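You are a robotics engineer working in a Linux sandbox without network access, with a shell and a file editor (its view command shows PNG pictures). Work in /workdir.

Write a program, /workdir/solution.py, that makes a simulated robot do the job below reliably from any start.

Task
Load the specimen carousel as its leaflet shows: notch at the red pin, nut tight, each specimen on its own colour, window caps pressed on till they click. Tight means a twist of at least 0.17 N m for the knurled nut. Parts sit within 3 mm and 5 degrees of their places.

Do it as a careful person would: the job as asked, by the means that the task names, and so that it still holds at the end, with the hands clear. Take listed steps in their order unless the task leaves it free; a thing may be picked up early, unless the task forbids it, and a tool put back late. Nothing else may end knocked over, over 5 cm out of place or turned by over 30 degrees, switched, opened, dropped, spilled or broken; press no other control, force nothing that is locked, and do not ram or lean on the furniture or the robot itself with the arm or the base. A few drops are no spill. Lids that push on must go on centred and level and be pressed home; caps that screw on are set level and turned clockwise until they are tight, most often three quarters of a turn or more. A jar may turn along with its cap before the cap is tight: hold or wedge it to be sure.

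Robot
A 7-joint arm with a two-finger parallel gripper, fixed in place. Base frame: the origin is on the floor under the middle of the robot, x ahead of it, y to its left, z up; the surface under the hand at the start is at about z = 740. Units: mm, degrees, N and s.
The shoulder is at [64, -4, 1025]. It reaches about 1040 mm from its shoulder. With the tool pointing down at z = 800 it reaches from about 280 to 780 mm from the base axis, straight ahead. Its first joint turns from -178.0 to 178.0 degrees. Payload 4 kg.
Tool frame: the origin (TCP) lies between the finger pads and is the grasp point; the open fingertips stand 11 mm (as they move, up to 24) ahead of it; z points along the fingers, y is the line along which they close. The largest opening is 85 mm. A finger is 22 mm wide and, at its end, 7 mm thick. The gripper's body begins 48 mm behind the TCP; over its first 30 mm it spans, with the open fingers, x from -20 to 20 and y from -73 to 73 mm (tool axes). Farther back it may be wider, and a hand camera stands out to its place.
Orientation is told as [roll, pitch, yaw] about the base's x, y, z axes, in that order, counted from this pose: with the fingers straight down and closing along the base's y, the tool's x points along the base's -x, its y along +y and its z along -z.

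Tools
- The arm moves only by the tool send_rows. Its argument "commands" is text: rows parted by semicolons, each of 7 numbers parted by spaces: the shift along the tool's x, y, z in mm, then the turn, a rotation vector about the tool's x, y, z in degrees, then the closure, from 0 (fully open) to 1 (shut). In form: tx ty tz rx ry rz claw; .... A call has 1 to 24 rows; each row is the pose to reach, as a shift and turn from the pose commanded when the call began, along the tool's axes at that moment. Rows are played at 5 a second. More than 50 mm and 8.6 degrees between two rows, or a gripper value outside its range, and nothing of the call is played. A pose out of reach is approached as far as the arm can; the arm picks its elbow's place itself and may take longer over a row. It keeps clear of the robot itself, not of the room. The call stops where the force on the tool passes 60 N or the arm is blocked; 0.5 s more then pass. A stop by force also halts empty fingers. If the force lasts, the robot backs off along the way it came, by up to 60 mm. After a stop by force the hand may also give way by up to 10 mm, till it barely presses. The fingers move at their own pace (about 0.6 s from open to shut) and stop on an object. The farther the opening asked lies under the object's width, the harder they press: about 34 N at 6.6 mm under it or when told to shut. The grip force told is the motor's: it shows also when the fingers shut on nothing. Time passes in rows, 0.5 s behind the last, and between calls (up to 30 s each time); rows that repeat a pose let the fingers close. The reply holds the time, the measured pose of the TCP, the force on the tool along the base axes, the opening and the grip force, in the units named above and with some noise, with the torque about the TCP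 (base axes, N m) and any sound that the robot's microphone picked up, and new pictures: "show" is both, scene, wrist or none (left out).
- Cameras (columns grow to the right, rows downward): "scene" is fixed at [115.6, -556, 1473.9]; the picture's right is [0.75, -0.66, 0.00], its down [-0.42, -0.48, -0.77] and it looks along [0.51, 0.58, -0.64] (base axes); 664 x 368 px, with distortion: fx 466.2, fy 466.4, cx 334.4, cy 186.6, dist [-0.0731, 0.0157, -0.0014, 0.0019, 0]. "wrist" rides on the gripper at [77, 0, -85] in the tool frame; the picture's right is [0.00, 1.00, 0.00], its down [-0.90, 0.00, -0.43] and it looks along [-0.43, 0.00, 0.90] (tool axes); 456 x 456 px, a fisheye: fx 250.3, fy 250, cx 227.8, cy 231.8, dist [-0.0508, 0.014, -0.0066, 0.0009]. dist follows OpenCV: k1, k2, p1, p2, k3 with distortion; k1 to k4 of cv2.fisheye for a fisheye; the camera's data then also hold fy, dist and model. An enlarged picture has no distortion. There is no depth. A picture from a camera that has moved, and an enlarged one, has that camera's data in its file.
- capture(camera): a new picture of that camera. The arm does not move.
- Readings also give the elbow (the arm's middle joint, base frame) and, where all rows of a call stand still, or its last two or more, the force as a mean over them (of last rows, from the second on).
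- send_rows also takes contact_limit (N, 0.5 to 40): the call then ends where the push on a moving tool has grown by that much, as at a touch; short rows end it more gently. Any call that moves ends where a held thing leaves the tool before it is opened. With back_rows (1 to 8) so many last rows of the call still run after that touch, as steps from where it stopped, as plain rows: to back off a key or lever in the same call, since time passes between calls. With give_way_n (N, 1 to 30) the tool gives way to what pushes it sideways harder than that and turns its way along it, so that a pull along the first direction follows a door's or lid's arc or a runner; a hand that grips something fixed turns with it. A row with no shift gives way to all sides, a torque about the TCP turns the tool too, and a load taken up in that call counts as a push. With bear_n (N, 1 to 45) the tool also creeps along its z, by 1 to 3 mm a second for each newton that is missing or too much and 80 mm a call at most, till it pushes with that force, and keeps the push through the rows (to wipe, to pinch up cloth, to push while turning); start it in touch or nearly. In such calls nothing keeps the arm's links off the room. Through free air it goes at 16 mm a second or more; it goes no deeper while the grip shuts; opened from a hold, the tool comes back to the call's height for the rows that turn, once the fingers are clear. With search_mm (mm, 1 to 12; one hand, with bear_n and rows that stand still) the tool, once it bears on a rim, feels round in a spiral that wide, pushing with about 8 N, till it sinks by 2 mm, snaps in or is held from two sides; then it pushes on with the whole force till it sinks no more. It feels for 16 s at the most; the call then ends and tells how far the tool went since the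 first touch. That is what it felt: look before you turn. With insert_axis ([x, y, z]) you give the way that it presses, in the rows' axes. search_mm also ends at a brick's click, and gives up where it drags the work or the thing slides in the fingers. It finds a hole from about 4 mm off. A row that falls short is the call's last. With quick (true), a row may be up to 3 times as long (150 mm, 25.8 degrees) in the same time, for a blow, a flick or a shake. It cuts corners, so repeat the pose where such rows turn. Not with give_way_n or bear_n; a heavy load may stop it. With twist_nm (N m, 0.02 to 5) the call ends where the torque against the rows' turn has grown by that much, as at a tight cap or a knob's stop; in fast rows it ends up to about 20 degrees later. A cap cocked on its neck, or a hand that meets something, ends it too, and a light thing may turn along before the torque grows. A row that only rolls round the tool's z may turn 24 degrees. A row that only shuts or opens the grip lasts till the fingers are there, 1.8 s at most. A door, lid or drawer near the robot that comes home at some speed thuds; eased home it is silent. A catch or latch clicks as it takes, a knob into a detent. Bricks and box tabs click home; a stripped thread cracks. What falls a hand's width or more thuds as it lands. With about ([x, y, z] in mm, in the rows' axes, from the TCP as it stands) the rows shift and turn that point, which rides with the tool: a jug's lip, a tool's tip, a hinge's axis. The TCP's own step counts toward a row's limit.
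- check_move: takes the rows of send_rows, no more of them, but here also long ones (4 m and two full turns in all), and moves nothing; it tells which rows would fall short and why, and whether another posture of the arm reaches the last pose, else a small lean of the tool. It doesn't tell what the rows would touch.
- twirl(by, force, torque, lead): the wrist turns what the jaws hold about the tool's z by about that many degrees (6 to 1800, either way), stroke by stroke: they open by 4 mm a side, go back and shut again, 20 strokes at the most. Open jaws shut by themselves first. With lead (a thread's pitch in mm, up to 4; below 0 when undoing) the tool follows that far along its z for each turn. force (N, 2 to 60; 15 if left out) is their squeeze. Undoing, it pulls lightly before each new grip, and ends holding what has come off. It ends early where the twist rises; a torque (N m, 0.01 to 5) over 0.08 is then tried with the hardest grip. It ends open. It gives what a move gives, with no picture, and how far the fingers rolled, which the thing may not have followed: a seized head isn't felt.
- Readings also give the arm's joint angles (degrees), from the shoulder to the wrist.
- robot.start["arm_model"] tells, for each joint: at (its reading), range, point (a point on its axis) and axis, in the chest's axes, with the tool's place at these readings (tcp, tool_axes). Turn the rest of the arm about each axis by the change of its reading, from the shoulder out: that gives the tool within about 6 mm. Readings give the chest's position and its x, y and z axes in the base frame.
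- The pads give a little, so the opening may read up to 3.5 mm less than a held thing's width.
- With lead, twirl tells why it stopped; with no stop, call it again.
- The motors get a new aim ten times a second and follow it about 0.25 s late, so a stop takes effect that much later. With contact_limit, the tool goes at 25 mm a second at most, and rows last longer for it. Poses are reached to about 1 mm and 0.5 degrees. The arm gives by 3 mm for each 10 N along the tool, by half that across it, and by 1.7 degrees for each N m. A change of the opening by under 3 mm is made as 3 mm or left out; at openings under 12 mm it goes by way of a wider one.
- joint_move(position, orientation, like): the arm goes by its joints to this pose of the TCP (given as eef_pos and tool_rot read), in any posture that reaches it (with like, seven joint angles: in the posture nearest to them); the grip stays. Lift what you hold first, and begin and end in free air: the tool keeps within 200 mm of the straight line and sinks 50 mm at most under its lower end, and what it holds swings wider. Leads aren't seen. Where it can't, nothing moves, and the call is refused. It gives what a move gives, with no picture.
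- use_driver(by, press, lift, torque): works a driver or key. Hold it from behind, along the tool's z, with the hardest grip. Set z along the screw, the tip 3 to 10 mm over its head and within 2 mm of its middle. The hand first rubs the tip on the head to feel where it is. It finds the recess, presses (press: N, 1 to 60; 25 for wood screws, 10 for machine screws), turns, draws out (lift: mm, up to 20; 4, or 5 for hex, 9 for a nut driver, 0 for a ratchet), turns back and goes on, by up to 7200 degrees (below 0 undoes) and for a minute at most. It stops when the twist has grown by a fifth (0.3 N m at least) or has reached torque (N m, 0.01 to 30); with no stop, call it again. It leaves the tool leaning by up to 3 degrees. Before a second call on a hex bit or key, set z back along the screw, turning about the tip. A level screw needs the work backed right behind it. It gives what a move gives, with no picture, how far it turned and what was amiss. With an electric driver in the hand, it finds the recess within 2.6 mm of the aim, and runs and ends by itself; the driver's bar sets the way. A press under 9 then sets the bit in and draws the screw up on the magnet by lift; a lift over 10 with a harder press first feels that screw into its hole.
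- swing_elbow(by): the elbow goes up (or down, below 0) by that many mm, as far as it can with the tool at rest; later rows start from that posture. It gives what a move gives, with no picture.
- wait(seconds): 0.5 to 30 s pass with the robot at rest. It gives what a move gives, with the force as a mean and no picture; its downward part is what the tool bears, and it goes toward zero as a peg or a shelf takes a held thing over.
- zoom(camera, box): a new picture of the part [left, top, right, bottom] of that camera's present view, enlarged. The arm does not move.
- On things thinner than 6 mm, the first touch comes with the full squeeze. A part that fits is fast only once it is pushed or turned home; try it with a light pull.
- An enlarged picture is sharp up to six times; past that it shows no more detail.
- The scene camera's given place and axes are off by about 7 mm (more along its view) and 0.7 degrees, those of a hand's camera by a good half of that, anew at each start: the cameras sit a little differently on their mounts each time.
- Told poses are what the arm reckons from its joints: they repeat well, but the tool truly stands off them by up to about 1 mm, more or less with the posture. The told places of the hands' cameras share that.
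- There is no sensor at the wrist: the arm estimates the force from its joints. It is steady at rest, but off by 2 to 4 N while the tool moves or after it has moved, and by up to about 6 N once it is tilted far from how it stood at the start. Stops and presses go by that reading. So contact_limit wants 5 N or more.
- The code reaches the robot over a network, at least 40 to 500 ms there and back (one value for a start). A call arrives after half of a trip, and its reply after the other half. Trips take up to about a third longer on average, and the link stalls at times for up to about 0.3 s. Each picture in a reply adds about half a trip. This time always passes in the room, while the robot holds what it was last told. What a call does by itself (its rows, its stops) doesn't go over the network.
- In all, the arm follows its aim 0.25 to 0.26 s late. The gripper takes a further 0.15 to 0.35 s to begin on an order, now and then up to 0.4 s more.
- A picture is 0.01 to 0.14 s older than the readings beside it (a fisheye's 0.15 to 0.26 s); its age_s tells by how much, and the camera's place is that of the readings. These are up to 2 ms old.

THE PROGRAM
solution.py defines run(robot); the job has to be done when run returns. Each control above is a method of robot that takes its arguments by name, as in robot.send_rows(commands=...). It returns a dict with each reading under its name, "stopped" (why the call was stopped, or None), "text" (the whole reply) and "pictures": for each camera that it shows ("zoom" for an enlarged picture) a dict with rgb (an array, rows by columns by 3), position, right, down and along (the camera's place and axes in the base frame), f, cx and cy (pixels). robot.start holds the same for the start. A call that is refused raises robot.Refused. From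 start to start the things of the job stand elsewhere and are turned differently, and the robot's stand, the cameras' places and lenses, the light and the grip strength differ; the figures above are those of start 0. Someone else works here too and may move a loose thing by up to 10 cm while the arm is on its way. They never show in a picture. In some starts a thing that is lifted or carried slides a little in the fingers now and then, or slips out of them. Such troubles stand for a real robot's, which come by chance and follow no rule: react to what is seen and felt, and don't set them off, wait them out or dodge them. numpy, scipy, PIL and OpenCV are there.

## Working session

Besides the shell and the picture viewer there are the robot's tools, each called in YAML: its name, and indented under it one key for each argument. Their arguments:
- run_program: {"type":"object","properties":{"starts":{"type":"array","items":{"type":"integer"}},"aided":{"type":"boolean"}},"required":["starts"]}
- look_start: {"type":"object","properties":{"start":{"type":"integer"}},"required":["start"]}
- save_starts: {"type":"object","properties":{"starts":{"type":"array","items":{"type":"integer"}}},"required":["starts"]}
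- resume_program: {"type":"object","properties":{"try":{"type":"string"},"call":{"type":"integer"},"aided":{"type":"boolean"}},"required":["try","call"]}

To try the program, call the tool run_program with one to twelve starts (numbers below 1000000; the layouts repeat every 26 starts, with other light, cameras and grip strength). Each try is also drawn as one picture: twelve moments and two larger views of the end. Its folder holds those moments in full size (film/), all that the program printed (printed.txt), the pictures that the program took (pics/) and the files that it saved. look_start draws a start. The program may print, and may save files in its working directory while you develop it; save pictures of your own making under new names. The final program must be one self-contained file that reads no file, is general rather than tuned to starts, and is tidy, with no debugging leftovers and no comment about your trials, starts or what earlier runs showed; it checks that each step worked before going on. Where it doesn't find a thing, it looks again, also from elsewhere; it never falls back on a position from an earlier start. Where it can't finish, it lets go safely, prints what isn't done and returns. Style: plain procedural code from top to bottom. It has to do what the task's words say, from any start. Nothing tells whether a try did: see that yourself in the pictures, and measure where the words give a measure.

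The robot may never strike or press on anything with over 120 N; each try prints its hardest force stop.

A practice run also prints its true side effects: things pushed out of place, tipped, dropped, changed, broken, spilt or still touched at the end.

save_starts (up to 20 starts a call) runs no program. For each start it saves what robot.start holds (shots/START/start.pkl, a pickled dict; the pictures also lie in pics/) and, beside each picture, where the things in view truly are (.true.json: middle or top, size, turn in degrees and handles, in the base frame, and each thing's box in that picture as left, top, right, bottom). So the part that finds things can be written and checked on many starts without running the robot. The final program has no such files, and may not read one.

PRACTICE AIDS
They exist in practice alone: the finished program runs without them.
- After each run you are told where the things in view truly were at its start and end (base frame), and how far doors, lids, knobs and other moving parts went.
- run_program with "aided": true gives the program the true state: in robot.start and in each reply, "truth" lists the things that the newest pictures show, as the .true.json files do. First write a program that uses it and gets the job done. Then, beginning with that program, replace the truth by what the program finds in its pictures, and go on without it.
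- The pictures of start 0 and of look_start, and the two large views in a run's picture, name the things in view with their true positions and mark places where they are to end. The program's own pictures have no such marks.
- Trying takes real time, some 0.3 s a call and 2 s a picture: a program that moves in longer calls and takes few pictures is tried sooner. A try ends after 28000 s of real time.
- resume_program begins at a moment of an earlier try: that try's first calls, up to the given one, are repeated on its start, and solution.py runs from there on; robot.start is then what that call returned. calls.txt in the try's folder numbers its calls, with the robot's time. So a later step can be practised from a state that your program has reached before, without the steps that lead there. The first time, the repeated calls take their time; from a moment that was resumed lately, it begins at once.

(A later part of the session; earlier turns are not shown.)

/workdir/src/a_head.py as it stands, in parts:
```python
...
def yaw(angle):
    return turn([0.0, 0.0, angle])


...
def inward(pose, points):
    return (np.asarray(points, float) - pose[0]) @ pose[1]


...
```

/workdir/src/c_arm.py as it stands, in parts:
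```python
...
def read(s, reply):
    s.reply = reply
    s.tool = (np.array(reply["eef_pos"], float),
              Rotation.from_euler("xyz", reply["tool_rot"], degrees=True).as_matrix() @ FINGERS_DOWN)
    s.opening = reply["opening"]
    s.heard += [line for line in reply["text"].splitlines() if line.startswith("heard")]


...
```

```bash
cd /workdir && cat src/e_fit.py src/f_find.py dev/build.py dev/lib.py
```

```text
# ---------------------------------------------------------------- fitting shapes to pictures

def in_sight(tubes, points, camera):
    """Which points no tube hides from the camera; all in the tubes' frame."""
    x, y, radius, bore, bottom, top = tubes.T
    ray = camera - points + 1e-6
    dx, dy, square = points[:, :1] - x, points[:, 1:2] - y, ray[:, :1] ** 2 + ray[:, 1:2] ** 2
    nearest = -(dx * ray[:, :1] + dy * ray[:, 1:2]) / square
    miss = dx ** 2 + dy ** 2 - nearest ** 2 * square
    outer = np.sqrt(np.maximum((radius - 0.15) ** 2 - miss, 0) / square)
    inner = np.sqrt(np.maximum((bore + 0.15) ** 2 * (bore > 0) - miss, 0) / square)
    a, b = (bottom + 0.05 - points[:, 2:]) / ray[:, 2:], (top - 0.05 - points[:, 2:]) / ray[:, 2:]
    first = np.maximum(np.maximum(np.minimum(a, b), nearest - outer), 0)
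    last = np.minimum(np.maximum(a, b), nearest + outer)
    return ~((first < last) & ((first < nearest - inner) | (last > nearest + inner))).any(axis=1)


def outline(s, view, shape, pose):
    """A shape's visible edges: points in space, pixels, normals in the picture, lengths, pixels to the mm."""
    camera = eye(s, view)
    seen_from = inward(pose, camera[0])
    x, y, radius, z, side = shape.flanks.T
    dx, dy = seen_from[0] - x, seen_from[1] - y
    angle = np.arctan2(dy, dx) + side * np.arccos(np.minimum(radius / np.hypot(dx, dy + 1e-9), 1))
    points = np.vstack([shape.points, np.c_[x + radius * np.cos(angle), y + radius * np.sin(angle), z]])
    steps = np.vstack([shape.steps, np.tile(shape.spacing * UP, (len(z), 1))])
    keep = in_sight(shape.tubes, points, seen_from)
    points, steps = outward(pose, points[keep]), steps[keep] @ pose[1].T
    local = inward(camera, points)
    pixels = to_pixels(view, local)
    run = to_pixels(view, local + 0.1 * steps @ camera[1]) - pixels + 1e-9
    scale = view.f[0] / np.maximum(local[:, 2], 1.0)
    column, row = np.clip(pixels, 0, np.array(view.hidden.shape[::-1]) - 1).astype(int).T
    keep = ~view.hidden[row, column]
    return (points[keep], pixels[keep], unit(run[keep]) @ [[0, 1], [-1, 0]],
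            (10 * np.linalg.norm(run, axis=1) / scale)[keep], scale[keep])


def smoothed(view):
    """The picture with its dark tones stretched and its grain taken out."""
    if view.smooth is None:
        view.smooth = cv2.GaussianBlur(np.sqrt(view.rgb.astype(np.float32) + 4) * 20, (0, 0), 1.0)
    return view.smooth


def edge_maps(view):
    """For each of 12 directions, where a picture at a third of its size has an edge that faces that way."""
    if view.maps is None:
        small = cv2.resize(smoothed(view), None, fx=1 / 3, fy=1 / 3, interpolation=cv2.INTER_AREA)
        slope = (cv2.Scharr(small, -1, 1, 0) + 1j * cv2.Scharr(small, -1, 0, 1)) / 32
        tensor = (slope ** 2).sum(axis=2)
        size = np.abs(tensor)
        strength = size / (size + 25.0)
        maps = [strength * np.maximum(np.cos(np.angle(tensor) - k * np.pi / 6), 0) ** 3 for k in range(12)]
        view.maps = np.array([np.pad(cv2.GaussianBlur(cv2.dilate(m, None) + m, (0, 0), 0.8) / 2, 60) for m in maps],
                             np.float32)
    return view.maps


def best_shift(view, pixels, normals, lengths, span):
    """Slide an outline over the picture by up to `span` pixels. Gives the best score and its shift."""
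    half = int(min(span / 3 + 1, 59))
    windows = np.lib.stride_tricks.sliding_window_view(edge_maps(view), (2 * half + 1,) * 2, axis=(1, 2))
    facing = np.round(np.arctan2(normals[:, 1], normals[:, 0]) * 12 / np.pi).astype(int) % 12
    column, row = (np.round((pixels - 1) / 3).astype(int) + 60 - half).T
    scores = np.tensordot(lengths.astype(np.float32), windows[facing, row, column], 1)
    i, j = np.unravel_index(scores.argmax(), scores.shape)
    return scores[i, j] - 0.4 * lengths.sum(), 3.0 * (np.array([j, i]) - half)


def edges_across(view, pixels, normals, reach):
    """Offset (pixels) and clearness (0 to 1) of the likeliest edge within `reach` pixels along each normal."""
    offsets = np.arange(-reach - 1.5, reach + 1.6, 0.5)
    line = pixels[:, None] + normals[:, None] * offsets[:, None]
    beside = 1.5 * normals[:, None, ::-1] * [1, -1]
    profile = sum(sample(smoothed(view), line + k * beside) for k in (-1, 0, 1)) / 3
    slope = np.linalg.norm(profile[:, 4:] - profile[:, :-4], axis=2) / 2
    offsets = offsets[3:-3]
    before, at, after = slope[:, :-2], slope[:, 1:-1], slope[:, 2:]
    merit = np.where((at > before) & (at >= after), np.sqrt(at), 0) * (1 - 0.7 * (offsets / reach) ** 2)
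    pick = np.arange(len(pixels)), merit.argmax(axis=1)
    shift = 0.25 * (before - after)[pick] / np.minimum((before + after - 2 * at)[pick], -1e-6)
    return offsets[pick[1]] + np.clip(shift, -0.5, 0.5), np.clip(at[pick] / 3.0 - 0.5, 0, 1) * (merit[pick] > 0)


def evidence(s, view, shape, pose, reach, whole=False):
    """Edge points, their pull in space, how far off the picture has them (mm), how sure that is, their lengths.

    Each point looks for its own edge within `reach` pixels, or the `whole` outline slides that many mm.
    """
    points, pixels, normals, lengths, scale = outline(s, view, shape, pose)
    if not len(points):
        return points, points, lengths, lengths, lengths
    camera = eye(s, view)
    local = inward(camera, points)
    pull = np.c_[normals, -(normals * local[:, :2]).sum(axis=1) / local[:, 2]] @ camera[1].T
    if whole:
        shift = best_shift(view, pixels, normals, lengths, reach * scale.mean())[1] / scale.mean()
        own = fit(s, shape, (pose[0] + camera[1][:, :2] @ shift, pose[1]), [view], [6, 6, 6, 0, 0, 0], (12, 9, 6))
        return points, pull, pull @ (own[0] - pose[0]), np.full(len(points), 1.0), lengths
    offsets, clear = edges_across(view, pixels, normals, reach)
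    sure = clear / (1 + (3 * offsets / reach) ** 2) / (0.1 + (reach / scale / 3) ** 2)
    return points, pull, offsets / scale, sure, lengths


def nudged(pose, middle, step):
    """A pose shifted by step[0] and turned about `middle` by step[1]."""
    spin = turn(step[1])
    return (pose[0] - middle) @ spin.T + middle + step[0], spin @ pose[1]


def fit_together(s, things, reaches, span=0.0, axes=np.eye(3), calibrate=False):
    """Move things, each (shape, pose, views, play), onto their edges in the views. Gives the poses.

    `play` is how far a thing may stray, as shifts along and turns about the axes. With `span` the outlines
    first slide as a whole. With `calibrate` the hand camera's mounting is fitted along with them.
    """
    poses = [thing[1] for thing in things]
    plays = [thing[3] for thing in things] + [MOUNT_PLAY * calibrate]
    stiffness = np.maximum(np.concatenate(plays), 1e-4) ** -2.0
    total = np.zeros(len(stiffness))
    total[-6:] = calibrate * np.r_[s.mount[0], turn_of(s.mount[1])]
    for reach, whole in [(span, True)] * bool(span) + [(reach, False) for reach in reaches]:
        normal, target, middles = np.diag(stiffness), -stiffness * total, []
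        for k, (shape, _, views, _) in enumerate(things):
            middles.append(outward(poses[k], shape.tubes[:, 5].max() / 2 * UP))
            for view in views:
                camera = eye(s, view)
                points, pull, gaps, sure, lengths = evidence(s, view, shape, poses[k], reach, whole)
                rows = np.zeros((len(points), len(total)))
                rows[:, 6 * k:6 * k + 6] = np.c_[pull @ axes, np.radians(np.cross(points - middles[k], pull)) @ axes]
                rows[:, -6:] = -np.c_[pull @ camera[1], np.radians(np.cross(points - camera[0], pull)) @ camera[1]]
                weights = sure * np.minimum(lengths, 1.5)
                normal += rows.T @ (rows * weights[:, None])
                target += rows.T @ (gaps * weights)
        step = np.linalg.solve(normal, target)
        total += step
        poses = [nudged(pose, middle, own.reshape(2, 3) @ axes.T)
                 for pose, middle, own in zip(poses, middles, step.reshape(-1, 6))]
        s.mount = chain(s.mount, (step[-6:-3], turn(step[-3:])))
    return poses


def fit(s, shape, pose, views, play, reaches=(12, 9, 6, 4, 4), **options):
    return fit_together(s, [(shape, pose, views, play)], reaches, **options)[0]


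def match(s, shape, pose, views, reach=4):
    """Length (mm) of the shape's edges that the pictures confirm, and its share of all that should show."""
    found = expected = 0.0
    for view in views:
        _, pixels, normals, lengths, _ = outline(s, view, shape, pose)
        if len(pixels):
            offsets, clear = edges_across(view, pixels, normals, reach)
            found += (lengths * clear * (1 - 0.5 * (offsets / reach) ** 2)).sum()
            expected += lengths.sum()
    return found, found / max(expected, 1.0)


# ---------------------------------------------------------------- finding things

def paint_gaps(rgb, names):
    """How unlike each named paint the colours are; light and shade count for little."""
    own = np.log(np.asarray(rgb, np.float32) + 12)
    gaps = []
    for name in names:
        gap = own - np.log(np.float32(PAINTS[name]) + 12)
        gaps.append(np.sqrt(np.maximum((gap ** 2).sum(axis=-1) - 0.9 * gap.sum(axis=-1) ** 2 / 3, 0)))
    return np.stack(gaps, -1)


def board_points(s, view, z):
    """For each pixel of an enlarged picture, where its ray meets the height z of the board's frame."""
    camera = chain(inverse(s.board), eye(s, view))
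    pixels = np.stack(np.meshgrid(*map(np.arange, view.rgb.shape[1::-1])), -1)
    rays = np.dstack([(pixels - view.centre) / view.f, np.ones(pixels.shape[:2])]) @ camera[1].T
    return camera[0] + rays * (z - camera[0][2]) / np.minimum(rays[..., 2:], -0.05)


def measure_light(s, views):
    """The gain that gives the board its known grey."""
    greys = [view.rgb[beyond_board(board_points(s, view, 0.0)) < 0] for view in views]
    s.gain = np.float32(PAINTS["board"] / np.median(np.vstack(greys), axis=0))


def paints_of(s, view):
    """The name of the nearest paint for each pixel."""
    return np.array(list(PAINTS))[paint_gaps(cv2.GaussianBlur(view.rgb, (0, 0), 1.0) * s.gain, PAINTS).argmin(axis=2)]


def leaflet_foot(s, views):
    """For each y of the map, the x up to which the bare table shows before the leaflets."""
    xs, ys = np.arange(BOARD_HALF[0], 240.0), np.arange(-BOARD_HALF[1], BOARD_HALF[1])
    grid = outward(s.board, np.stack(np.meshgrid(xs, ys, [-BOARD_THICK], indexing="ij"), -1)[:, :, 0])
    bare = np.max([sample(np.float32(paints_of(s, view) == "table"), project(s, view, grid)) for view in views], axis=0)
    foot = np.where(cv2.blur(bare, (91, 1)) > 0.35, xs[:, None], xs[0]).max(axis=0)
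    return np.interp(MAP_Y, ys, cv2.erode(foot[None], np.ones((1, 71)))[0])


def find_spots(s, views, known):
    """(radius, middle) of each thing on the board and the table that is no fixture or known part, largest first."""
    fixtures, spots = fixture_solids(s), []
    for view in views:
        points, paints = board_points(s, view, 6.0), paints_of(s, view)
        pale, dark = np.isin(paints, ["white", "steel"]), paints == "black"
        shown = ~np.isin(paints, ["table", "board"]) & ~(covered(s, view, fixtures) & (pale | dark))
        shown &= ~(covered(s, view, [brick(s.board, *LABEL, 0, 0)]) & pale)
        shown &= ~covered(s, view, fixtures[:2] + [solid for part in known for solid in part_solids(part.kind, part.pose)])
        shown &= ~view.hidden & (points[..., 0] < np.interp(points[..., 1], MAP_Y, s.leaflets) - 8)
        shown = cv2.morphologyEx(shown.astype(np.uint8), cv2.MORPH_CLOSE, disc(2))
        for contour in cv2.findContours(shown, cv2.RETR_CCOMP, cv2.CHAIN_APPROX_SIMPLE)[0]:
            if cv2.contourArea(contour) < 2500:
                cv2.drawContours(shown, [contour], 0, 1, -1)
        size = cv2.GaussianBlur(cv2.distanceTransform(shown, cv2.DIST_L2, 5), (0, 0), 1.5)
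        for i, j in np.argwhere((size > 3.0) & (size == cv2.dilate(size, disc(6)))):
            middle = outward(s.board, points[i, j])
            spots.append((size[i, j] * inward(eye(s, view), middle)[2] / view.f[0], middle))
    kept = []
    for radius, middle in sorted(spots, key=lambda spot: -spot[0]):
        if all(np.linalg.norm(middle - other) > size + 6 for size, other in kept):
            kept.append((radius, middle))
    return kept


def axis_turns():
    """Turns that point an upright axis every way, about 15 degrees apart."""
    turns = [np.eye(3), turn([180.0, 0, 0])]
    for tilt in range(15, 180, 15):
        count = round(24 * np.sin(np.radians(tilt)))
        turns += [turn([*polar(tilt, k * 360 / count), 0]) for k in range(count)]
    return turns


def lowest(kind, axes):
    """Height of a part's lowest point over its middle."""
    rise, reach = axes[2, 2], np.hypot(*axes[2, :2])
    return min((z - kind.height / 2) * rise - tube[2] * reach for tube in kind.tubes for z in tube[4:])


def middle_of(kind, pose):
    return outward(pose, kind.height / 2 * UP)


def pose_about(kind, middle, axes):
    return middle - axes[:, 2] * kind.height / 2, axes


def recognise(s, kinds, near, views):
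    """The kind and pose that best explain the edges near a point: (merit, share, kind, pose)."""
    results = []
    for kind in kinds:
        ranked = []
        for axes in axis_turns():
            pose = pose_about(kind, near, axes)
            score = 0.0
            for view in views:
                _, pixels, normals, lengths, scale = outline(s, view, kind.shape, pose)
                if len(pixels):
                    score += best_shift(view, pixels, normals, lengths, 9.0 * scale.mean())[0]
            ranked.append((score, pose))
        best = sorted(ranked, key=lambda entry: -entry[0])[:5]
        for _, pose in ranked[:2] + best:
            pose = fit(s, kind.shape, pose, views, [6, 6, 6, 10, 10, 10], span=9.0)
            found, share = match(s, kind.shape, pose, views)
            results.append((found * (1 - 0.55 / max(share, 0.01)), share, kind, pose))
    return sorted(results, key=lambda entry: -entry[0])


import sys,glob
parts=sorted(glob.glob('/workdir/src/*.py'))
open('/workdir/solution.py','w').write(''.join(open(f).read() for f in parts+sys.argv[1:]))
import glob,pickle,json,sys,time
for _f in sorted(glob.glob('/workdir/src/*.py')): exec(compile(open(_f).read(),_f,'exec'))
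def fake(start):
    s=SimpleNamespace(robot=SimpleNamespace(start=start),heard=[],mount=(np.zeros(3),np.eye(3)))
    read(s,start); measure_arm(s); s.wrist=make_view(s,start['pictures']['wrist']); return s
def load8(st):
    d=pickle.load(open(f'/workdir/runs/008_start{st}/log.pkl','rb'))
    s=fake(pickle.load(open(f'/workdir/shots/{st}/start.pkl','rb')))
    for _,v,_ in d['log']: v.smooth=v.maps=None; hide(s,v,finger_solids(v))
    return s,d
def overlay(s,v,items,size=300,text=''):
    k=size/v.rgb.shape[0]; im=cv2.resize(v.rgb,None,fx=k,fy=k,interpolation=cv2.INTER_AREA if k<1 else cv2.INTER_CUBIC)[:,:,::-1].copy()
    for shape,pose in items:
        for x,y in np.round((outline(s,v,shape,pose)[1]+.5)*k-.5).astype(int): im[y,x]=(255,255,0)
    cv2.putText(im,text,(3,14),0,0.45,(0,255,255),1)
    return im
def montage(ims,out,cols=6):
    ims=list(ims)
    while len(ims)%cols: ims.append(ims[0]*0)
    cv2.imwrite('/workdir/pics/'+out+'.png',np.vstack([np.hstack(ims[i:i+cols]) for i in range(0,len(ims),cols)]))
np.set_printoptions(precision=2,suppress=True,linewidth=160)
```

```bash
cd /workdir && cat dev/e4.py dev/e5.py dev/t_cal2.py dev/t_rec.py dev/t_col.py dev/t_sv.py dev/mont.py; cat shots/0/pics/*scene*.true.json | head -c 3500
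```

```text
def go(p,R=None,**k):
    r=move(p,R,**k); print("   go",np.round(S["p"]-p,2),r["force"],r["opening"],r["finger_force"],r["stopped"]); return r
def tip(w): return 24-57.15+np.sqrt(57.15**2-(w/2-5.7)**2)
def pick(tag,c,ztip,w,R,wide=16):
    z=ztip+tip(w)
    go([*c,860],R,claw=1-(w+wide)/85); go([*c,z+25]); zoom(tag+"_pre",[*c,ztip],45)
    go([*c,z+8],step=10); go([*c,z],step=4)
    r=move(S["p"],claw=1.0,hold=2); print(tag,"grip",brief(r))
    go([*c,z+15],step=8); go([*c,860]); zoom(tag+"_held",S["p"]+[0,0,-20],40)
def put(tag,c,ztip,w,R,gap,force,search=None,half=45):
    z=ztip+tip(w)
    go([*c,860],R); go([*c,z+gap+15]);go([*c,z+gap+6],step=5); zoom(tag+"_over",S["p"]+[0,0,-28],half)
    go([*c,z+gap+2],step=2)
    r=go([*c,z-3],step=2,contact_limit=6); print(tag,"touch",brief(r))
    kw=dict(search_mm=search) if search else {}
    r=move(S["p"],hold=6,bear_n=force,**kw); print(tag,"bear",S["p"]-[*c,z],brief(r))
def letgo(tag,w,wide=8):
    r=move(S["p"],claw=1-(w+wide)/85,hold=2); print(tag,"open",brief(r))
    go(S["p"]+[0,0,25],step=10); zoom(tag+"_done",S["p"]+[0,0,-45],50); go([*S["p"][:2],860])
def run(robot):
    init(robot)
    move([500,200,1000],ori(-90,0))
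    sp=np.array([652.0,49.24])
    at=lambda r,a: sp+r*np.array([np.cos(np.radians(a+.25)),np.sin(np.radians(a+.25))])
    pick("plate",(703.95,264.25),752+11,22,ori(-90+25,0),12)
    put("plate",sp,752+28+11,22,ori(-90,0),31,10,half=70); letgo("plate",22)
    pick("nut",(746,95.3),752+7,24,ori(-90,0))
    put("nut",sp,752+49+7,24,ori(-90,0),10,6)
    for k in range(3):
        r=note(robot.twirl(by=1800,force=15,torque=0.25,lead=1.0)); print("twirl",brief(r),extra(r))
        if "twist" in r["text"] or "tight" in r["text"]: break
    letgo("nut",24)
    pick("mount",(577,304.3),752+8,25,ori(-90,0))
    put("mount",at(40,60),752+33+8,25,ori(-120,0),6,10); letgo("mount",25)
    pick("cap",(727,-205.7),752+8,33,ori(-120,0))
    put("cap",at(40,60),752+33+8,33,ori(-120,0),18,35); letgo("cap",33)
    pick("stub",(723,-62.7),752+10,12.7,ori(-90,0))
    put("stub",at(47.9,135),752+33+10,12.7,ori(-135,0),8,10); letgo("stub",12.7,6)
    zoom("end",[*sp,790],80)
    print([t for t in S["log"][-1][-1]])
    save()
import pickle
def run(robot):
    s=SimpleNamespace(robot=robot,heard=[],mount=(np.zeros(3),np.eye(3)),claw=0.0)
    read(s,robot.start); s.aim=s.tool; measure_arm(s); s.wrist=make_view(s,robot.start['pictures']['wrist'])
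    log=[]; truth={}
    oz=robot.zoom
    def note(tag,v,t=None): log.append((tag,v,t))
    class Rb:
        start=robot.start; Refused=robot.Refused
        def __getattr__(self,k):
            f=getattr(robot,k)
            def g(**kw):
                r=f(**kw)
                for t in r.get("truth") or []: truth[(t['name'],tuple(t['centre']))]=t
                return r
            return g
    s.robot=Rb()
    sc,board=rough_board(s,[make_view(s,robot.start['pictures']['scene'],False)])
    ahead=bearing(board[1][:,0]); axes=tool_axes(ahead,10)
    print(swing_to(s,(outward(board,[-200,0,270]),axes)),s.reply["t"],s.reply["joint angles"])
    for x,y in((-130,0),(-130,250),(70,250),(70,0),(70,-250),(-130,-250)):
        pose=within_reach(s,(outward(board,[x,y,330])-axes@CAMERA_AT,axes))
        ok=glide(s,between(s,s.aim,pose)); print(ok,s.reply["t"],s.reply["joint angles"])
        note("survey",zoom_box(s,np.array([228,160]),105))
    T=[t for t in truth.values() if t['name']=='carousel plate'][0]
    a=T['yaw']+65; o=np.array(T['centre'])-yaw(a)@[52,215,10]; true_board=(o,yaw(a))
    for h,l in((-90,0),(0,25),(90,0)):
        P=outward(true_board,[0,0,25]); ok=glide(s,between(s,s.aim,viewpoint(s,P,a+h,l,200))); print(ok,s.reply["t"],s.reply["joint angles"])
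        note("stand",look(s,P,85))
    things=sorted([t for t in truth.values() if t['name'] not in('loading stand','carousel kit board')],key=lambda t:-inward(true_board,t['centre'])[1])
    for i,t in enumerate(things):
        P=np.array(t['centre']); far=np.linalg.norm(P[:2]-s.shoulder[:2])
        hs=[(0,20)] if far>690 else [((-60,0,60)[i%3],0)]
        if t['tilt']>5: hs=[(0,15),(90,0),(-90,0)]
        for h,l in hs:
            pose=viewpoint(s,P,a+h,l,165 if t['name']!='carousel plate' else 190)
            up=lambda q:(np.array([*q[0][:2],max(q[0][2],850)]),q[1])
            ok=glide(s,between(s,s.aim,up(s.aim))+between(s,up(s.aim),within_reach(s,up(pose)))+between(s,within_reach(s,up(pose)),pose))
            note("part",look(s,P,32 if t['name']!='carousel plate' else 72),t)
            if not ok: print("not ok",t,s.reply["text"])
    print(s.reply["t"])
    pickle.dump(dict(log=log,board=board,true_board=true_board,truth=list(truth.values())),open("log.pkl","wb"))
exec(open('/workdir/dev/lib.py').read())
cal=pickle.load(open('/workdir/dev/cal.pkl','rb'))
for st in (0,1,3,5,6,7,9,12):
    s,d=load8(st)
    sv=[v for t,v,_ in d['log'] if t=='survey']; tv=[v for t,v,_ in d['log'] if t=='stand']
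    pv=[v for t,v,x in d['log'] if t=='part' and x['name']=='carousel plate']
    sc,b=rough_board(s,sv); tb=d['true_board']; tp=chain(tb,([52,215,0],yaw(25)))
    e=lambda b,tb=tb:np.r_[inward(tb,b[0])[:2],turn_of(tb[1].T@b[1])[2]]
    flat=[20,20,0,0,0,3]
    b=fit(s,BOARD,b,sv,flat,[20,20,14,10,8,6])
    stand=fit(s,STAND,b,tv,[20,20,0,0,0,.3],[6,4,3],span=25,calibrate=True)
    b=fit(s,BOARD,(stand[0],b[1]),sv,flat,[9,6,4])
    b,stand=fit_together(s,[(BOARD,b,sv,flat),(STAND,stand,tv,flat)],[9,9,6,6,4,4,3,3],calibrate=True)
    pl=fit(s,PLATE.shape,tp,pv,[5,5,5,0,0,3],span=5)
    print(st,e(b),e(stand),pl[0]-cal[st][3][0],'|',s.mount[0]-cal[st][0][0],turn_of(s.mount[1])-turn_of(cal[st][0][1]),match(s,STAND,stand,tv)[1].round(2),match(s,STAND,(stand[0],stand[1]@yaw(180)),tv)[1].round(2))
exec(open('/workdir/dev/lib.py').read())
cal=pickle.load(open('/workdir/dev/cal.pkl','rb'))
K={'polished mount':MOUNT,'knurled nut':NUT,'tall stub':STUB,'window cap':CAP}
rng=np.random.default_rng(0); ims=[]
for st in cal:
    s,d=load8(st); s.mount=cal[st][0]
    groups={}
    for tag,v,t in d['log']:
        if tag=='part' and t['name'] in K: groups.setdefault(id(t),(t,[]))[1].append(v)
    for t,vs in groups.values():
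        if t['tilt']<5 and st not in (0,6): continue
        t0=time.time()
        R=recognise(s,list(K.values()),np.array(t['centre'])+rng.normal(0,2,3),vs[:2])
        m,sh,k,p=R[0]
        other=[r for r in R if r[2] is not k or angle_between(r[3][1][:,2],p[1][:,2])>20]
        o=other[0]
        print(st,t['name'],t['tilt'],'->',k.name,np.array([m,sh,angle_between(p[1][:,2],UP)]),middle_of(k,p)-t['centre'],'| next',o[2].name,np.array([o[0],o[1],angle_between(o[3][1][:,2],UP)]),round(time.time()-t0,1))
        if t['tilt']>5: ims+=[overlay(s,v,[(k.shape,p)]) for v in vs]
montage(ims,'m')
exec(open('/workdir/dev/lib.py').read())
cal=pickle.load(open('/workdir/dev/cal.pkl','rb'))
K={'polished mount':MOUNT,'knurled nut':NUT,'tall stub':STUB,'window cap':CAP}
def hsv(c): 
    h,sa,v=cv2.cvtColor(np.float32([[c]])/255,cv2.COLOR_RGB2HSV)[0,0]; return f"{wrap(h):4.0f} {sa:.2f} {v*255:3.0f}"
rows=[]
for st in cal:
    s,d=load8(st); s.mount=cal[st][0]; b=cal[st][1]
    for tag,v,t in d['log']:
        if tag=='part' and t['name']=='carousel plate':
            a=np.arange(0,360,10)
            print(st,' | '.join(hsv(np.median(sample(v.rgb,project(s,v,outward(cal[st][3],np.c_[(*polar(r,a),0*a+4.7)]+[x,y,0]))[None])[0],0)) for (x,y),r in zip(WELLS+SOCKETS,[17.5]*3+[7.6]*6)))
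        if tag=='part' and t['name'] in K and t['tilt']<5:
            k=K[t['name']]; pose=fit(s,k.shape,(np.array([*t['centre'][:2],t['foot_top_z'][0]]),np.eye(3)),[v],[5,5,0,0,0,0],span=5)
            if match(s,k.shape,pose,[v])[1]<.6: continue
            a=np.arange(0,360,10); E=inward(pose,eye(s,v)[0])
            top=np.c_[(*polar(k.radius*.83,a),0*a+k.height)]
            side=np.vstack([np.c_[(*polar(k.radius,bearing(E)+a/4-45),0*a+z)] for z in (11,13,15)])
            c=[np.median(sample(v.rgb,project(s,v,outward(pose,P))[None])[0],0) for P in (top,side,top*[.1,.1,1])]
            bg=np.median(v.rgb.reshape(-1,3),0)
            rows.append(f"{k.name:6}{hsv(c[0])} | {hsv(c[1])} | {hsv(c[2])} | bg {hsv(bg)} st{st}")
print('\n'.join(sorted(rows,key=lambda r:(r[:6],float(r[6:10])))))
exec(open('/workdir/dev/lib.py').read())
cal=pickle.load(open('/workdir/dev/cal.pkl','rb'))
ims=[]
for st in cal:
    s,d=load8(st); s.mount,s.board,s.stand,pl=cal[st]; t0=time.time()
    sv=[v for t,v,_ in d['log'] if t=='survey']
    measure_light(s,sv); s.leaflets=leaflet_foot(s,sv)
    spots=find_spots(s,sv,[])
    T=np.array([t['centre'] for t in d['truth'] if t['name'] in('polished mount','knurled nut','tall stub','window cap','carousel plate')])
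    print(st,round(time.time()-t0,1),' '.join(f"{z:.1f}:{np.linalg.norm((T-p)[:,:2],axis=1).min():.0f}" for z,p in spots))
    print('   ',s.leaflets[60::100])
import sys,cv2,numpy as np
out,cols,size=sys.argv[1],int(sys.argv[2]),int(sys.argv[3])
ims=[]
for f in sys.argv[4:]:
    im=cv2.imread(f); s=size/max(im.shape[:2]); im=cv2.resize(im,None,fx=s,fy=s,interpolation=cv2.INTER_AREA if s<1 else cv2.INTER_CUBIC)
    cv2.putText(im,f.split('/')[-1][:-4],(3,14),0,0.45,(0,255,255),1); ims.append(im)
H=max(i.shape[0] for i in ims); W=max(i.shape[1] for i in ims)
ims=[cv2.copyMakeBorder(i,0,H-i.shape[0],0,W-i.shape[1],0) for i in ims]
while len(ims)%cols: ims.append(ims[0]*0)
cv2.imwrite(out,np.vstack([np.hstack(ims[i:i+cols]) for i in range(0,len(ims),cols)]))
{"time_s": 0.0, "things": [{"name": "carousel plate", "centre": [704.0, 265.0, 762.0], "size": [124.0, 124.0, 21.0], "yaw": -65.0, "tilt": 0, "foot_top_z": [752.0, 773.0], "box": [275, 140, 322, 169]}, {"name": "polished mount", "centre": [538.0, 178.0, 761.0], "size": [25.0, 25.0, 18.0], "yaw": 94.0, "tilt": 0, "foot_top_z": [752.0, 770.0], "box": [259, 188, 270, 201]}, {"name": "polished mount", "centre": [585.0, 197.0, 761.0], "size": [25.0, 25.0, 18.0], "yaw": 151.0, "tilt": 0, "foot_top_z": [752.0, 770.0], "box": [271, 176, 282, 188]}, {"name": "polished mount", "centre": [577.0, 305.0, 761.0], "size": [25.0, 25.0, 18.0], "yaw": -90.0, "tilt": 0, "foot_top_z": [752.0, 770.0], "box": [244, 158, 255, 169]}, {"name": "tall stub", "centre": [589.0, -298.0, 749.0], "size": [13.0, 13.0, 18.0], "yaw": 36.0, "tilt": 180, "foot_top_z": [740.0, 758.0], "box": [430, 313, 438, 322]}, {"name": "tall stub", "centre": [745.0, 52.0, 761.0], "size": [13.0, 13.0, 18.0], "yaw": 23.0, "tilt": 0, "foot_top_z": [752.0, 770.0], "box": [362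, 180, 368, 187]}, {"name": "tall stub", "centre": [508.0, -190.0, 749.0], "size": [13.0, 13.0, 18.0], "yaw": 45.0, "tilt": 0, "foot_top_z": [740.0, 758.0], "box": [359, 297, 366, 306]}, {"name": "tall stub", "centre": [626.0, -146.0, 761.0], "size": [13.0, 13.0, 18.0], "yaw": -4.0, "tilt": 0, "foot_top_z": [752.0, 770.0], "box": [387, 249, 394, 259]}, {"name": "tall stub", "centre": [504.0, -227.0, 749.0], "size": [13.0, 13.0, 18.0], "yaw": -170.0, "tilt": 0, "foot_top_z": [740.0, 758.0], "box": [371, 311, 378, 320]}, {"name": "tall stub", "centre": [723.0, -62.0, 761.0], "size": [13.0, 13.0, 18.0], "yaw": 18.0, "tilt": 0, "foot_top_z": [752.0, 770.0], "box": [390, 208, 396, 216]}, {"name": "knurled nut", "centre": [746.0, 96.0, 760.0], "size": [24.0, 24.0, 16.0], "yaw": -159.0, "tilt": 0, "foot_top_z": [752.0, 768.0], "box": [348, 170, 358, 181]}, {"name": "window cap", "centre": [770.0, 0.0, 762.0], "size": [33.0, 33.0, 20.0], "yaw": 66.0, "tilt": 0, "foot_top_z": [752.0, 772.0], "box": [380, 183, 395, 198]}, {"name": "window cap", "centre": [752.0, -138.0, 762.0], "size": [33.0, 33.0, 20.0], "yaw": 79.0, "tilt": 0, "foot_top_z": [752.0, 772.0], "box": [419, 216, 436, 233]}, {"name": "window cap", "centre": [727.0, -205.0, 762.0], "size": [33.0, 33.0, 20.0], "yaw": -90.0, "tilt": 0, "foot_top_z": [752.0, 772.0], "box": [435, 238, 454, 257]}]}
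```

View /workdir/start0/pics/000_scene.png

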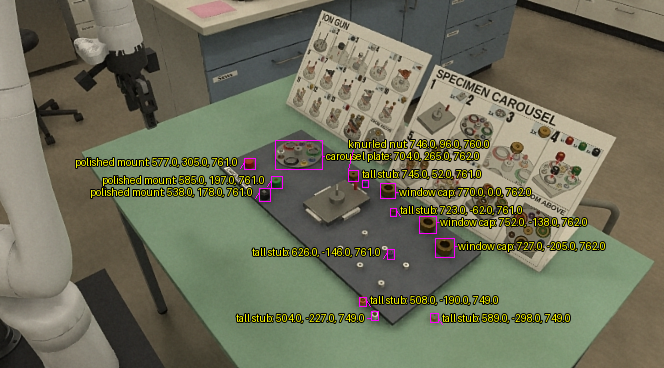

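```bash
cd /workdir && cat > dev/t_lay.py <<'E'
exec(open('/workdir/dev/lib.py').read())
for st in range(13):
    T={}
    for f in glob.glob(f'/workdir/shots/{st}/pics/*.true.json'):
        for t in json.load(open(f))['things']: T[(t['name'],tuple(t['centre']))]=t
    P=[t for t in T.values() if t['name']=='carousel plate'][0]
    a=P['yaw']+65; b=(np.array(P['centre'])-yaw(a)@[52,215,10],yaw(a))
    print(st,'board',b[0],round(a),len(T),' '.join(f"{t['name'].split()[-1][:3]}({inward(b,t['centre'])[0]:.0f},{inward(b,t['centre'])[1]:.0f}{','+str(t['tilt'])+'°' if t['tilt']>3 else ''})" for t in T.values() if t['name']!='carousel plate'))
E
python dev/t_lay.py; ls pics runs runs/007_start0 runs/007_start0/pics | head -120
```

```text
0 board [652.  50. 752.] 0 14 mou(-114,128) mou(-67,147) mou(-75,255) stu(-63,-348,180°) stu(93,2) stu(-144,-240) stu(-26,-196) stu(-148,-277) stu(71,-112) nut(94,46) cap(118,-50) cap(100,-188) cap(75,-255)
1 board [652.  50. 752.] 0 16 mou(-75,190) mou(-82,145) mou(-75,255) stu(-21,-348) stu(81,91) stu(-75,-320) stu(-142,-175) stu(-181,-148) stu(-13,-73) nut(111,39) cap(71,-137) cap(75,-185) cap(95,-297) sta(0,0) boa(0,0)
2 board [652.   0. 752.] 0 14 mou(-75,190) mou(-132,140) mou(-75,255) stu(-175,-248) stu(157,-121) stu(-69,-186) stu(-55,-244) stu(-184,-191) stu(15,92) nut(106,99) cap(118,-50) cap(75,-185) cap(122,-239)
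3 board [652.  50. 752.] 0 14 mou(-75,190) mou(-75,125) mou(-163,135,90°) stu(-48,-296) stu(168,59) stu(-106,-181) stu(-189,-225) stu(-41,-201) stu(150,-121) nut(62,75) cap(122,-59) cap(99,-170) cap(100,-321,31°)
4 board [652. -50. 752.] 0 16 mou(-124,130) mou(-152,178) mou(-75,255) stu(-21,-350) stu(84,-83) stu(-146,-281) stu(-66,-253) stu(-127,-319) stu(6,-109) nut(8,103) cap(120,-129) cap(118,-246) cap(87,-329) sta(0,0) boa(0,0)
5 board [652.   0. 752.] 0 14 mou(-75,190) mou(-75,125) mou(-75,255) stu(-87,-286) stu(-63,-137) stu(-155,-281) stu(-78,-204) stu(-143,-319) stu(-95,-129) nut(116,49) cap(79,-97) cap(108,-189) cap(114,-273)
6 board [652. 100. 752.] 0 14 mou(-154,220) mou(-124,127) mou(-79,140) stu(-59,-186) stu(106,1) stu(-172,-275) stu(-106,-283) stu(-18,-283) stu(174,28) nut(12,89) cap(54,-87) cap(109,-180) cap(112,-323,28°)
7 board [ 496.2  -425.26  752.  ] -45 16 mou(-75,190) mou(-103,148) mou(-75,255) stu(-90,-309) stu(64,-101) stu(-48,-341) stu(-34,-282) stu(-87,-161) stu(121,-1) nut(101,95) cap(106,-86) cap(77,-165) cap(70,-321,31°) sta(0,-1) boa(0,-1)
8 board [652.   0. 752.] 0 15 mou(-75,190) mou(-75,125) mou(-152,277) stu(-29,-327) stu(31,-66) stu(-100,-277) stu(-54,-267) stu(-49,-231) stu(125,-35) nut(50,89) cap(75,-115) cap(100,-185) cap(92,-324,26°) sta(0,0)
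9 board [652.   0. 752.] 0 16 mou(-150,224) mou(-75,125) mou(-75,255) stu(-183,-199,90°) stu(6,-97) stu(-120,-283) stu(-173,-222) stu(-19,-220) stu(145,108) nut(13,95) cap(99,-42) cap(75,-185) cap(64,-255) sta(0,0) boa(0,0)
10 board [ 496.2  -425.26  752.  ] -45 16 mou(-75,190) mou(-75,125) mou(-75,255) stu(-62,-326) stu(-10,-69) stu(-66,-248) stu(-181,-180) stu(-47,-182) stu(118,-54) nut(111,83) cap(60,-88) cap(104,-160) cap(75,-255) sta(0,-1) boa(0,-1)
11 board [652.  50. 752.] 0 14 mou(-75,190) mou(-75,125) mou(-75,255) stu(-61,-231) stu(172,-15) stu(-168,-185) stu(-113,-286) stu(-64,-309) stu(168,45) nut(70,100) cap(115,-97) cap(62,-186) cap(78,-305)
12 board [702.  50. 752.] 0 14 mou(-159,129,90°) mou(-75,125) mou(-75,255) stu(-118,-194) stu(124,30) stu(-182,-191) stu(-119,-166) stu(-165,-156) stu(-133,-128) nut(-5,98) cap(75,-152) cap(57,-216) cap(80,-281)
pics:
m.png
odd.png
parts3.png
sheet.png

runs:
002_start1
003_start0
004_start0
005_start0
006_start0
007_start0
008_start0
008_start1
008_start12
008_start3
008_start5
008_start6
008_start7
008_start9

runs/007_start0:
calls.txt
film
film.png
log.pkl
pics
printed.txt
solution.py

runs/007_start0/pics:
000_scene.json
000_scene.png
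000_wrist.json
000_wrist.png
005_zoom.json
005_zoom.png
012_zoom.json
012_zoom.png
017_zoom.json
017_zoom.png
025_zoom.json
025_zoom.png
029_zoom.json
029_zoom.png
037_zoom.json
037_zoom.png
042_zoom.json
042_zoom.png
055_zoom.json
055_zoom.png
059_zoom.json
059_zoom.png
066_zoom.json
066_zoom.png
070_zoom.json
070_zoom.png
077_zoom.json
077_zoom.png
081_zoom.json
081_zoom.png
088_zoom.json
088_zoom.png
092_zoom.json
092_zoom.png
099_zoom.json
099_zoom.png
104_zoom.json
104_zoom.png
110_zoom.json
110_zoom.png
114_zoom.json
114_zoom.png
121_zoom.json
121_zoom.png
123_zoom.json
123_zoom.png
```

View /workdir/pics/sheet.png

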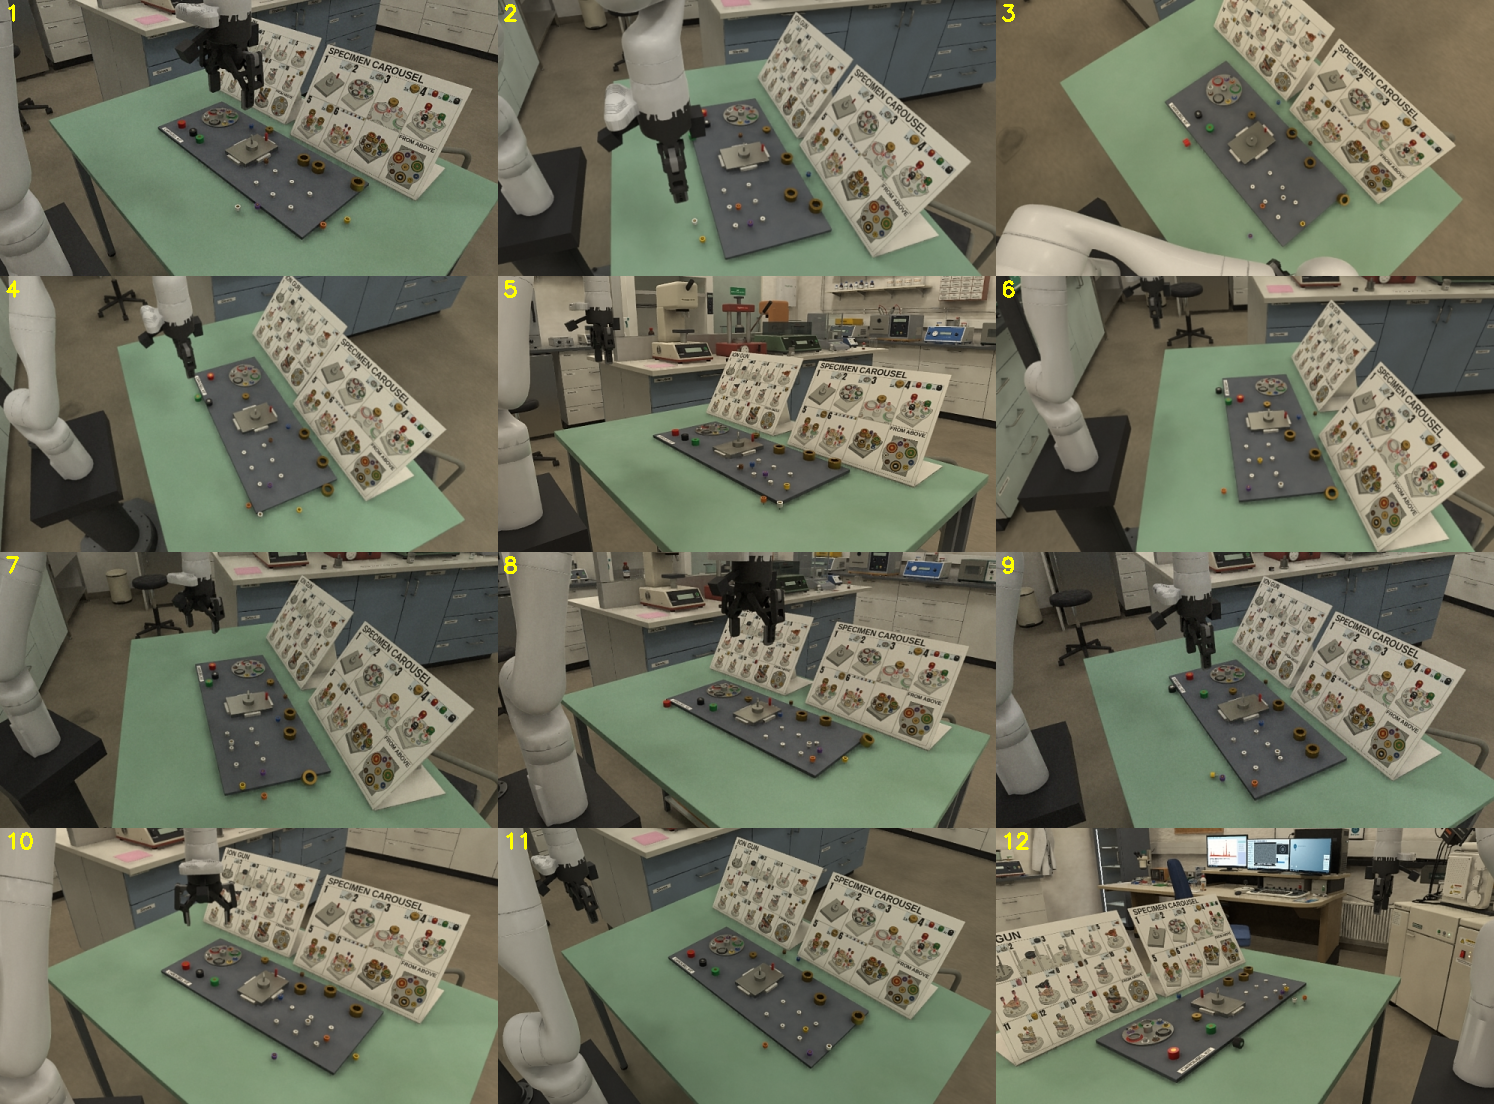

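```bash
cd /workdir && python dev/mont.py pics/m.png 7 260 runs/007_start0/pics/*zoom.png; cat runs/007_start0/printed.txt | grep -v "   go" | cut -c1-260 | head -50
```

```text
plate grip t=12.3 p=[703.8, 264.6, 785.9] rot=[0.2, 0.0, -65.1] F=[-0.6, 0.1, 2.7] T=[-0.05, -0.06, 0.09] open=21.2 ff=33.8 q=[25.5, 68.5, 12.0, 37.1, -11.6, 74.9, 96.9] stop=None
plate touch t=27.0 p=[652.0, 49.3, 813.8] rot=[0.1, 0.0, -89.6] F=[0.2, 0.5, 3.0] T=[0.09, -0.15, 0.01] open=21.2 ff=34.0 q=[12.9, 51.4, 16.6, 71.5, -15.1, 59.0, 95.9] stop=None
plate bear [ 0.          0.06       -0.95371253] t=29.2 p=[652.0, 49.3, 813.8] rot=[0.1, 0.0, -89.6] F=[-1.3, 0.0, 8.0] T=[0.11, 0.03, 0.02] open=21.2 ff=33.7 q=[12.9, 51.5, 16.6, 71.3, -15.1, 59.2, 95.8] stop=None
plate open t=31.8 p=[651.9, 49.3, 813.7] rot=[0.0, 0.0, -89.7] F=[0.0, -0.8, 0.8] T=[0.05, -0.1, -0.02] open=30.1 ff=0.1 q=[12.9, 51.4, 16.5, 71.4, -15.0, 59.2, 95.8] stop=None
nut grip t=43.0 p=[745.6, 95.3, 783.5] rot=[0.1, 0.0, -90.2] F=[1.4, -0.6, 2.7] T=[0.12, 0.24, -0.09] open=24.8 ff=34.1 q=[12.6, 68.2, 17.0, 39.0, -16.4, 74.2, 88.2] stop=None
  >> stopped in row 6: the force on the tool changed by as much as was asked; the commanded pose now lies on the row's line, as far along as the tool got
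nut touch t=54.1 p=[652.1, 49.2, 838.6] rot=[-0.3, 0.0, -90.1] F=[0.9, -0.1, 2.6] T=[0.02, -0.01, 0.15] open=24.8 ff=33.6 q=[12.8, 49.8, 16.5, 69.6, -14.2, 62.7, 94.7] stop=stopped in row 6: the force on the tool changed by as much as was asked; the commanded 
nut bear [ 0.1        -0.04        6.94830548] t=56.3 p=[652.1, 49.2, 838.6] rot=[-0.3, 0.0, -90.1] F=[0.0, -0.1, 5.8] T=[0.01, 0.04, 0.15] open=24.8 ff=33.6 q=[12.8, 49.9, 16.5, 69.6, -14.2, 62.7, 94.7] stop=None
twirl t=120.8 p=[652.1, 49.3, 836.5] rot=[0.5, 0.0, -9.6] F=[1.4, -0.5, 1.6] T=[0.14, 0.23, 0.19] open=37.3 ff=0.1 q=[25.8, 55.0, 45.5, 71.1, -39.3, 69.1, -168.9] stop=None fingers rolled: 1000.0 | strokes: 6
twirl t=192.9 p=[652.3, 49.7, 835.0] rot=[0.3, -0.1, -0.1] F=[0.5, -0.3, -0.4] T=[-0.07, -0.04, -0.11] open=37.3 ff=0.0 q=[24.5, 54.2, 42.0, 71.1, -36.3, 67.7, -161.2] stop=None fingers rolled: 890.0 | strokes: 6
twirl t=231.8 p=[652.1, 49.3, 834.4] rot=[-0.4, 0.1, 124.5] F=[0.6, 0.1, 0.6] T=[-0.13, 0.15, 0.04] open=37.3 ff=0.0 q=[11.0, 49.4, 12.9, 70.7, -11.4, 60.6, -52.5] stop=the twist at the wrist rose to the torque asked for fingers rolled: 271.0 | strokes: 4 | st
nut open t=233.4 p=[652.1, 49.3, 834.4] rot=[-0.4, 0.1, 124.5] F=[0.5, 0.1, 0.8] T=[-0.12, 0.13, 0.02] open=32.4 ff=0.1 q=[11.0, 49.4, 12.9, 70.7, -11.4, 60.6, -52.5] stop=None
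mount grip t=247.5 p=[577.8, 304.0, 784.0] rot=[0.2, 0.1, -90.2] F=[-0.2, -0.3, 1.3] T=[-0.11, -0.07, 0.07] open=24.8 ff=33.7 q=[20.7, 56.0, -19.9, 70.0, 19.7, 57.0, 46.6] stop=None
  >> stopped in row 6: the force on the tool changed by as much as was asked; the commanded pose now lies on the row's line, as far along as the tool got
mount touch t=259.5 p=[671.7, 83.4, 821.0] rot=[-0.1, 0.0, -120.0] F=[1.2, -0.3, -0.2] T=[-0.01, 0.22, -0.13] open=24.8 ff=33.6 q=[1.2, 54.7, -14.3, 63.3, 12.8, 63.6, 44.7] stop=stopped in row 6: the force on the tool changed by as much as was asked; the comma
mount bear [ 0.25133985 -0.56795258  0.50599151] t=261.6 p=[672.1, 83.4, 817.1] rot=[-0.1, 0.1, -119.9] F=[-3.7, -0.7, 9.2] T=[0.04, 0.15, 0.16] open=24.8 ff=33.8 q=[1.2, 54.9, -14.2, 63.5, 12.9, 62.9, 44.6] stop=None
mount open t=263.8 p=[672.2, 83.4, 817.2] rot=[-0.1, 0.0, -120.0] F=[0.5, -0.5, 0.5] T=[0.13, 0.17, 0.11] open=33.7 ff=0.0 q=[1.2, 54.9, -14.2, 63.5, 12.9, 63.1, 44.6] stop=None
cap grip t=276.1 p=[727.6, -205.8, 782.7] rot=[-0.2, -0.3, -120.0] F=[0.9, -0.5, 0.4] T=[0.02, 0.07, -0.11] open=33.1 ff=33.9 q=[-20.4, 70.7, -13.2, 33.9, 13.1, 76.5, 72.8] stop=None
cap touch t=289.8 p=[672.3, 83.9, 815.7] rot=[0.1, 0.0, -120.0] F=[-0.6, -0.2, 5.1] T=[-0.11, 0.11, 0.14] open=33.1 ff=33.8 q=[1.9, 54.8, -12.9, 63.6, 11.9, 62.7, 45.0] stop=None
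  >> heard: snap
cap bear [ 0.55133985  1.03204742 -5.27025036] t=291.9 p=[672.4, 85.0, 810.7] rot=[0.6, 0.1, -120.0] F=[-12.2, -0.9, 34.6] T=[-0.33, 0.21, 0.07] open=33.1 ff=34.3 q=[2.1, 55.1, -12.7, 64.3, 12.2, 61.4, 44.7] stop=None
cap open t=295.1 p=[671.9, 85.5, 810.5] rot=[0.3, 0.1, -119.9] F=[-0.2, -0.7, 2.1] T=[0.34, 0.24, -0.05] open=41.2 ff=0.1 q=[2.0, 55.0, -12.8, 64.3, 12.0, 61.6, 44.9] stop=None
stub grip t=307.2 p=[722.7, -62.8, 786.7] rot=[0.0, 0.2, -89.9] F=[0.9, -0.4, 1.9] T=[-0.07, 0.18, 0.11] open=12.4 ff=33.9 q=[-12.1, 64.6, -18.7, 48.7, 17.9, 68.9, 87.3] stop=None
  >> stopped in row 8: the force on the tool changed by as much as was asked; the commanded pose now lies on the row's line, as far along as the tool got
stub touch t=319.2 p=[618.1, 82.7, 820.6] rot=[0.0, 0.1, -134.9] F=[0.8, 0.4, 1.6] T=[-0.01, 0.21, 0.01] open=12.4 ff=34.1 q=[3.1, 47.5, -9.4, 78.2, 8.4, 54.9, 30.8] stop=stopped in row 8: the force on the tool changed by as much as was asked; the commanded po
stub bear [ 0.41787949 -0.1623053   1.60369653] t=321.4 p=[618.4, 82.8, 820.6] rot=[0.0, 0.2, -134.9] F=[-2.2, 0.0, 9.7] T=[-0.02, 0.25, -0.01] open=12.4 ff=33.8 q=[3.1, 47.5, -9.4, 78.2, 8.4, 54.8, 30.8] stop=None
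stub open t=323.5 p=[618.4, 82.7, 820.6] rot=[0.0, 0.1, -134.9] F=[0.5, 0.1, 1.2] T=[0.05, 0.19, -0.02] open=19.3 ff=0.1 q=[3.1, 47.5, -9.4, 78.1, 8.4, 54.9, 30.8] stop=None
[{'name': 'carousel plate', 'centre': [652.0, 49.0, 790.0], 'size': [124.0, 124.0, 21.0], 'yaw': -90.0, 'tilt': 0, 'foot_top_z': [780.0, 801.0]}, {'name': 'polished mount', 'centre': [538.0, 178.0, 761.0], 'size': [25.0, 25.0, 18.0], 'yaw': 94.0, 'tilt': 0, 'f
```

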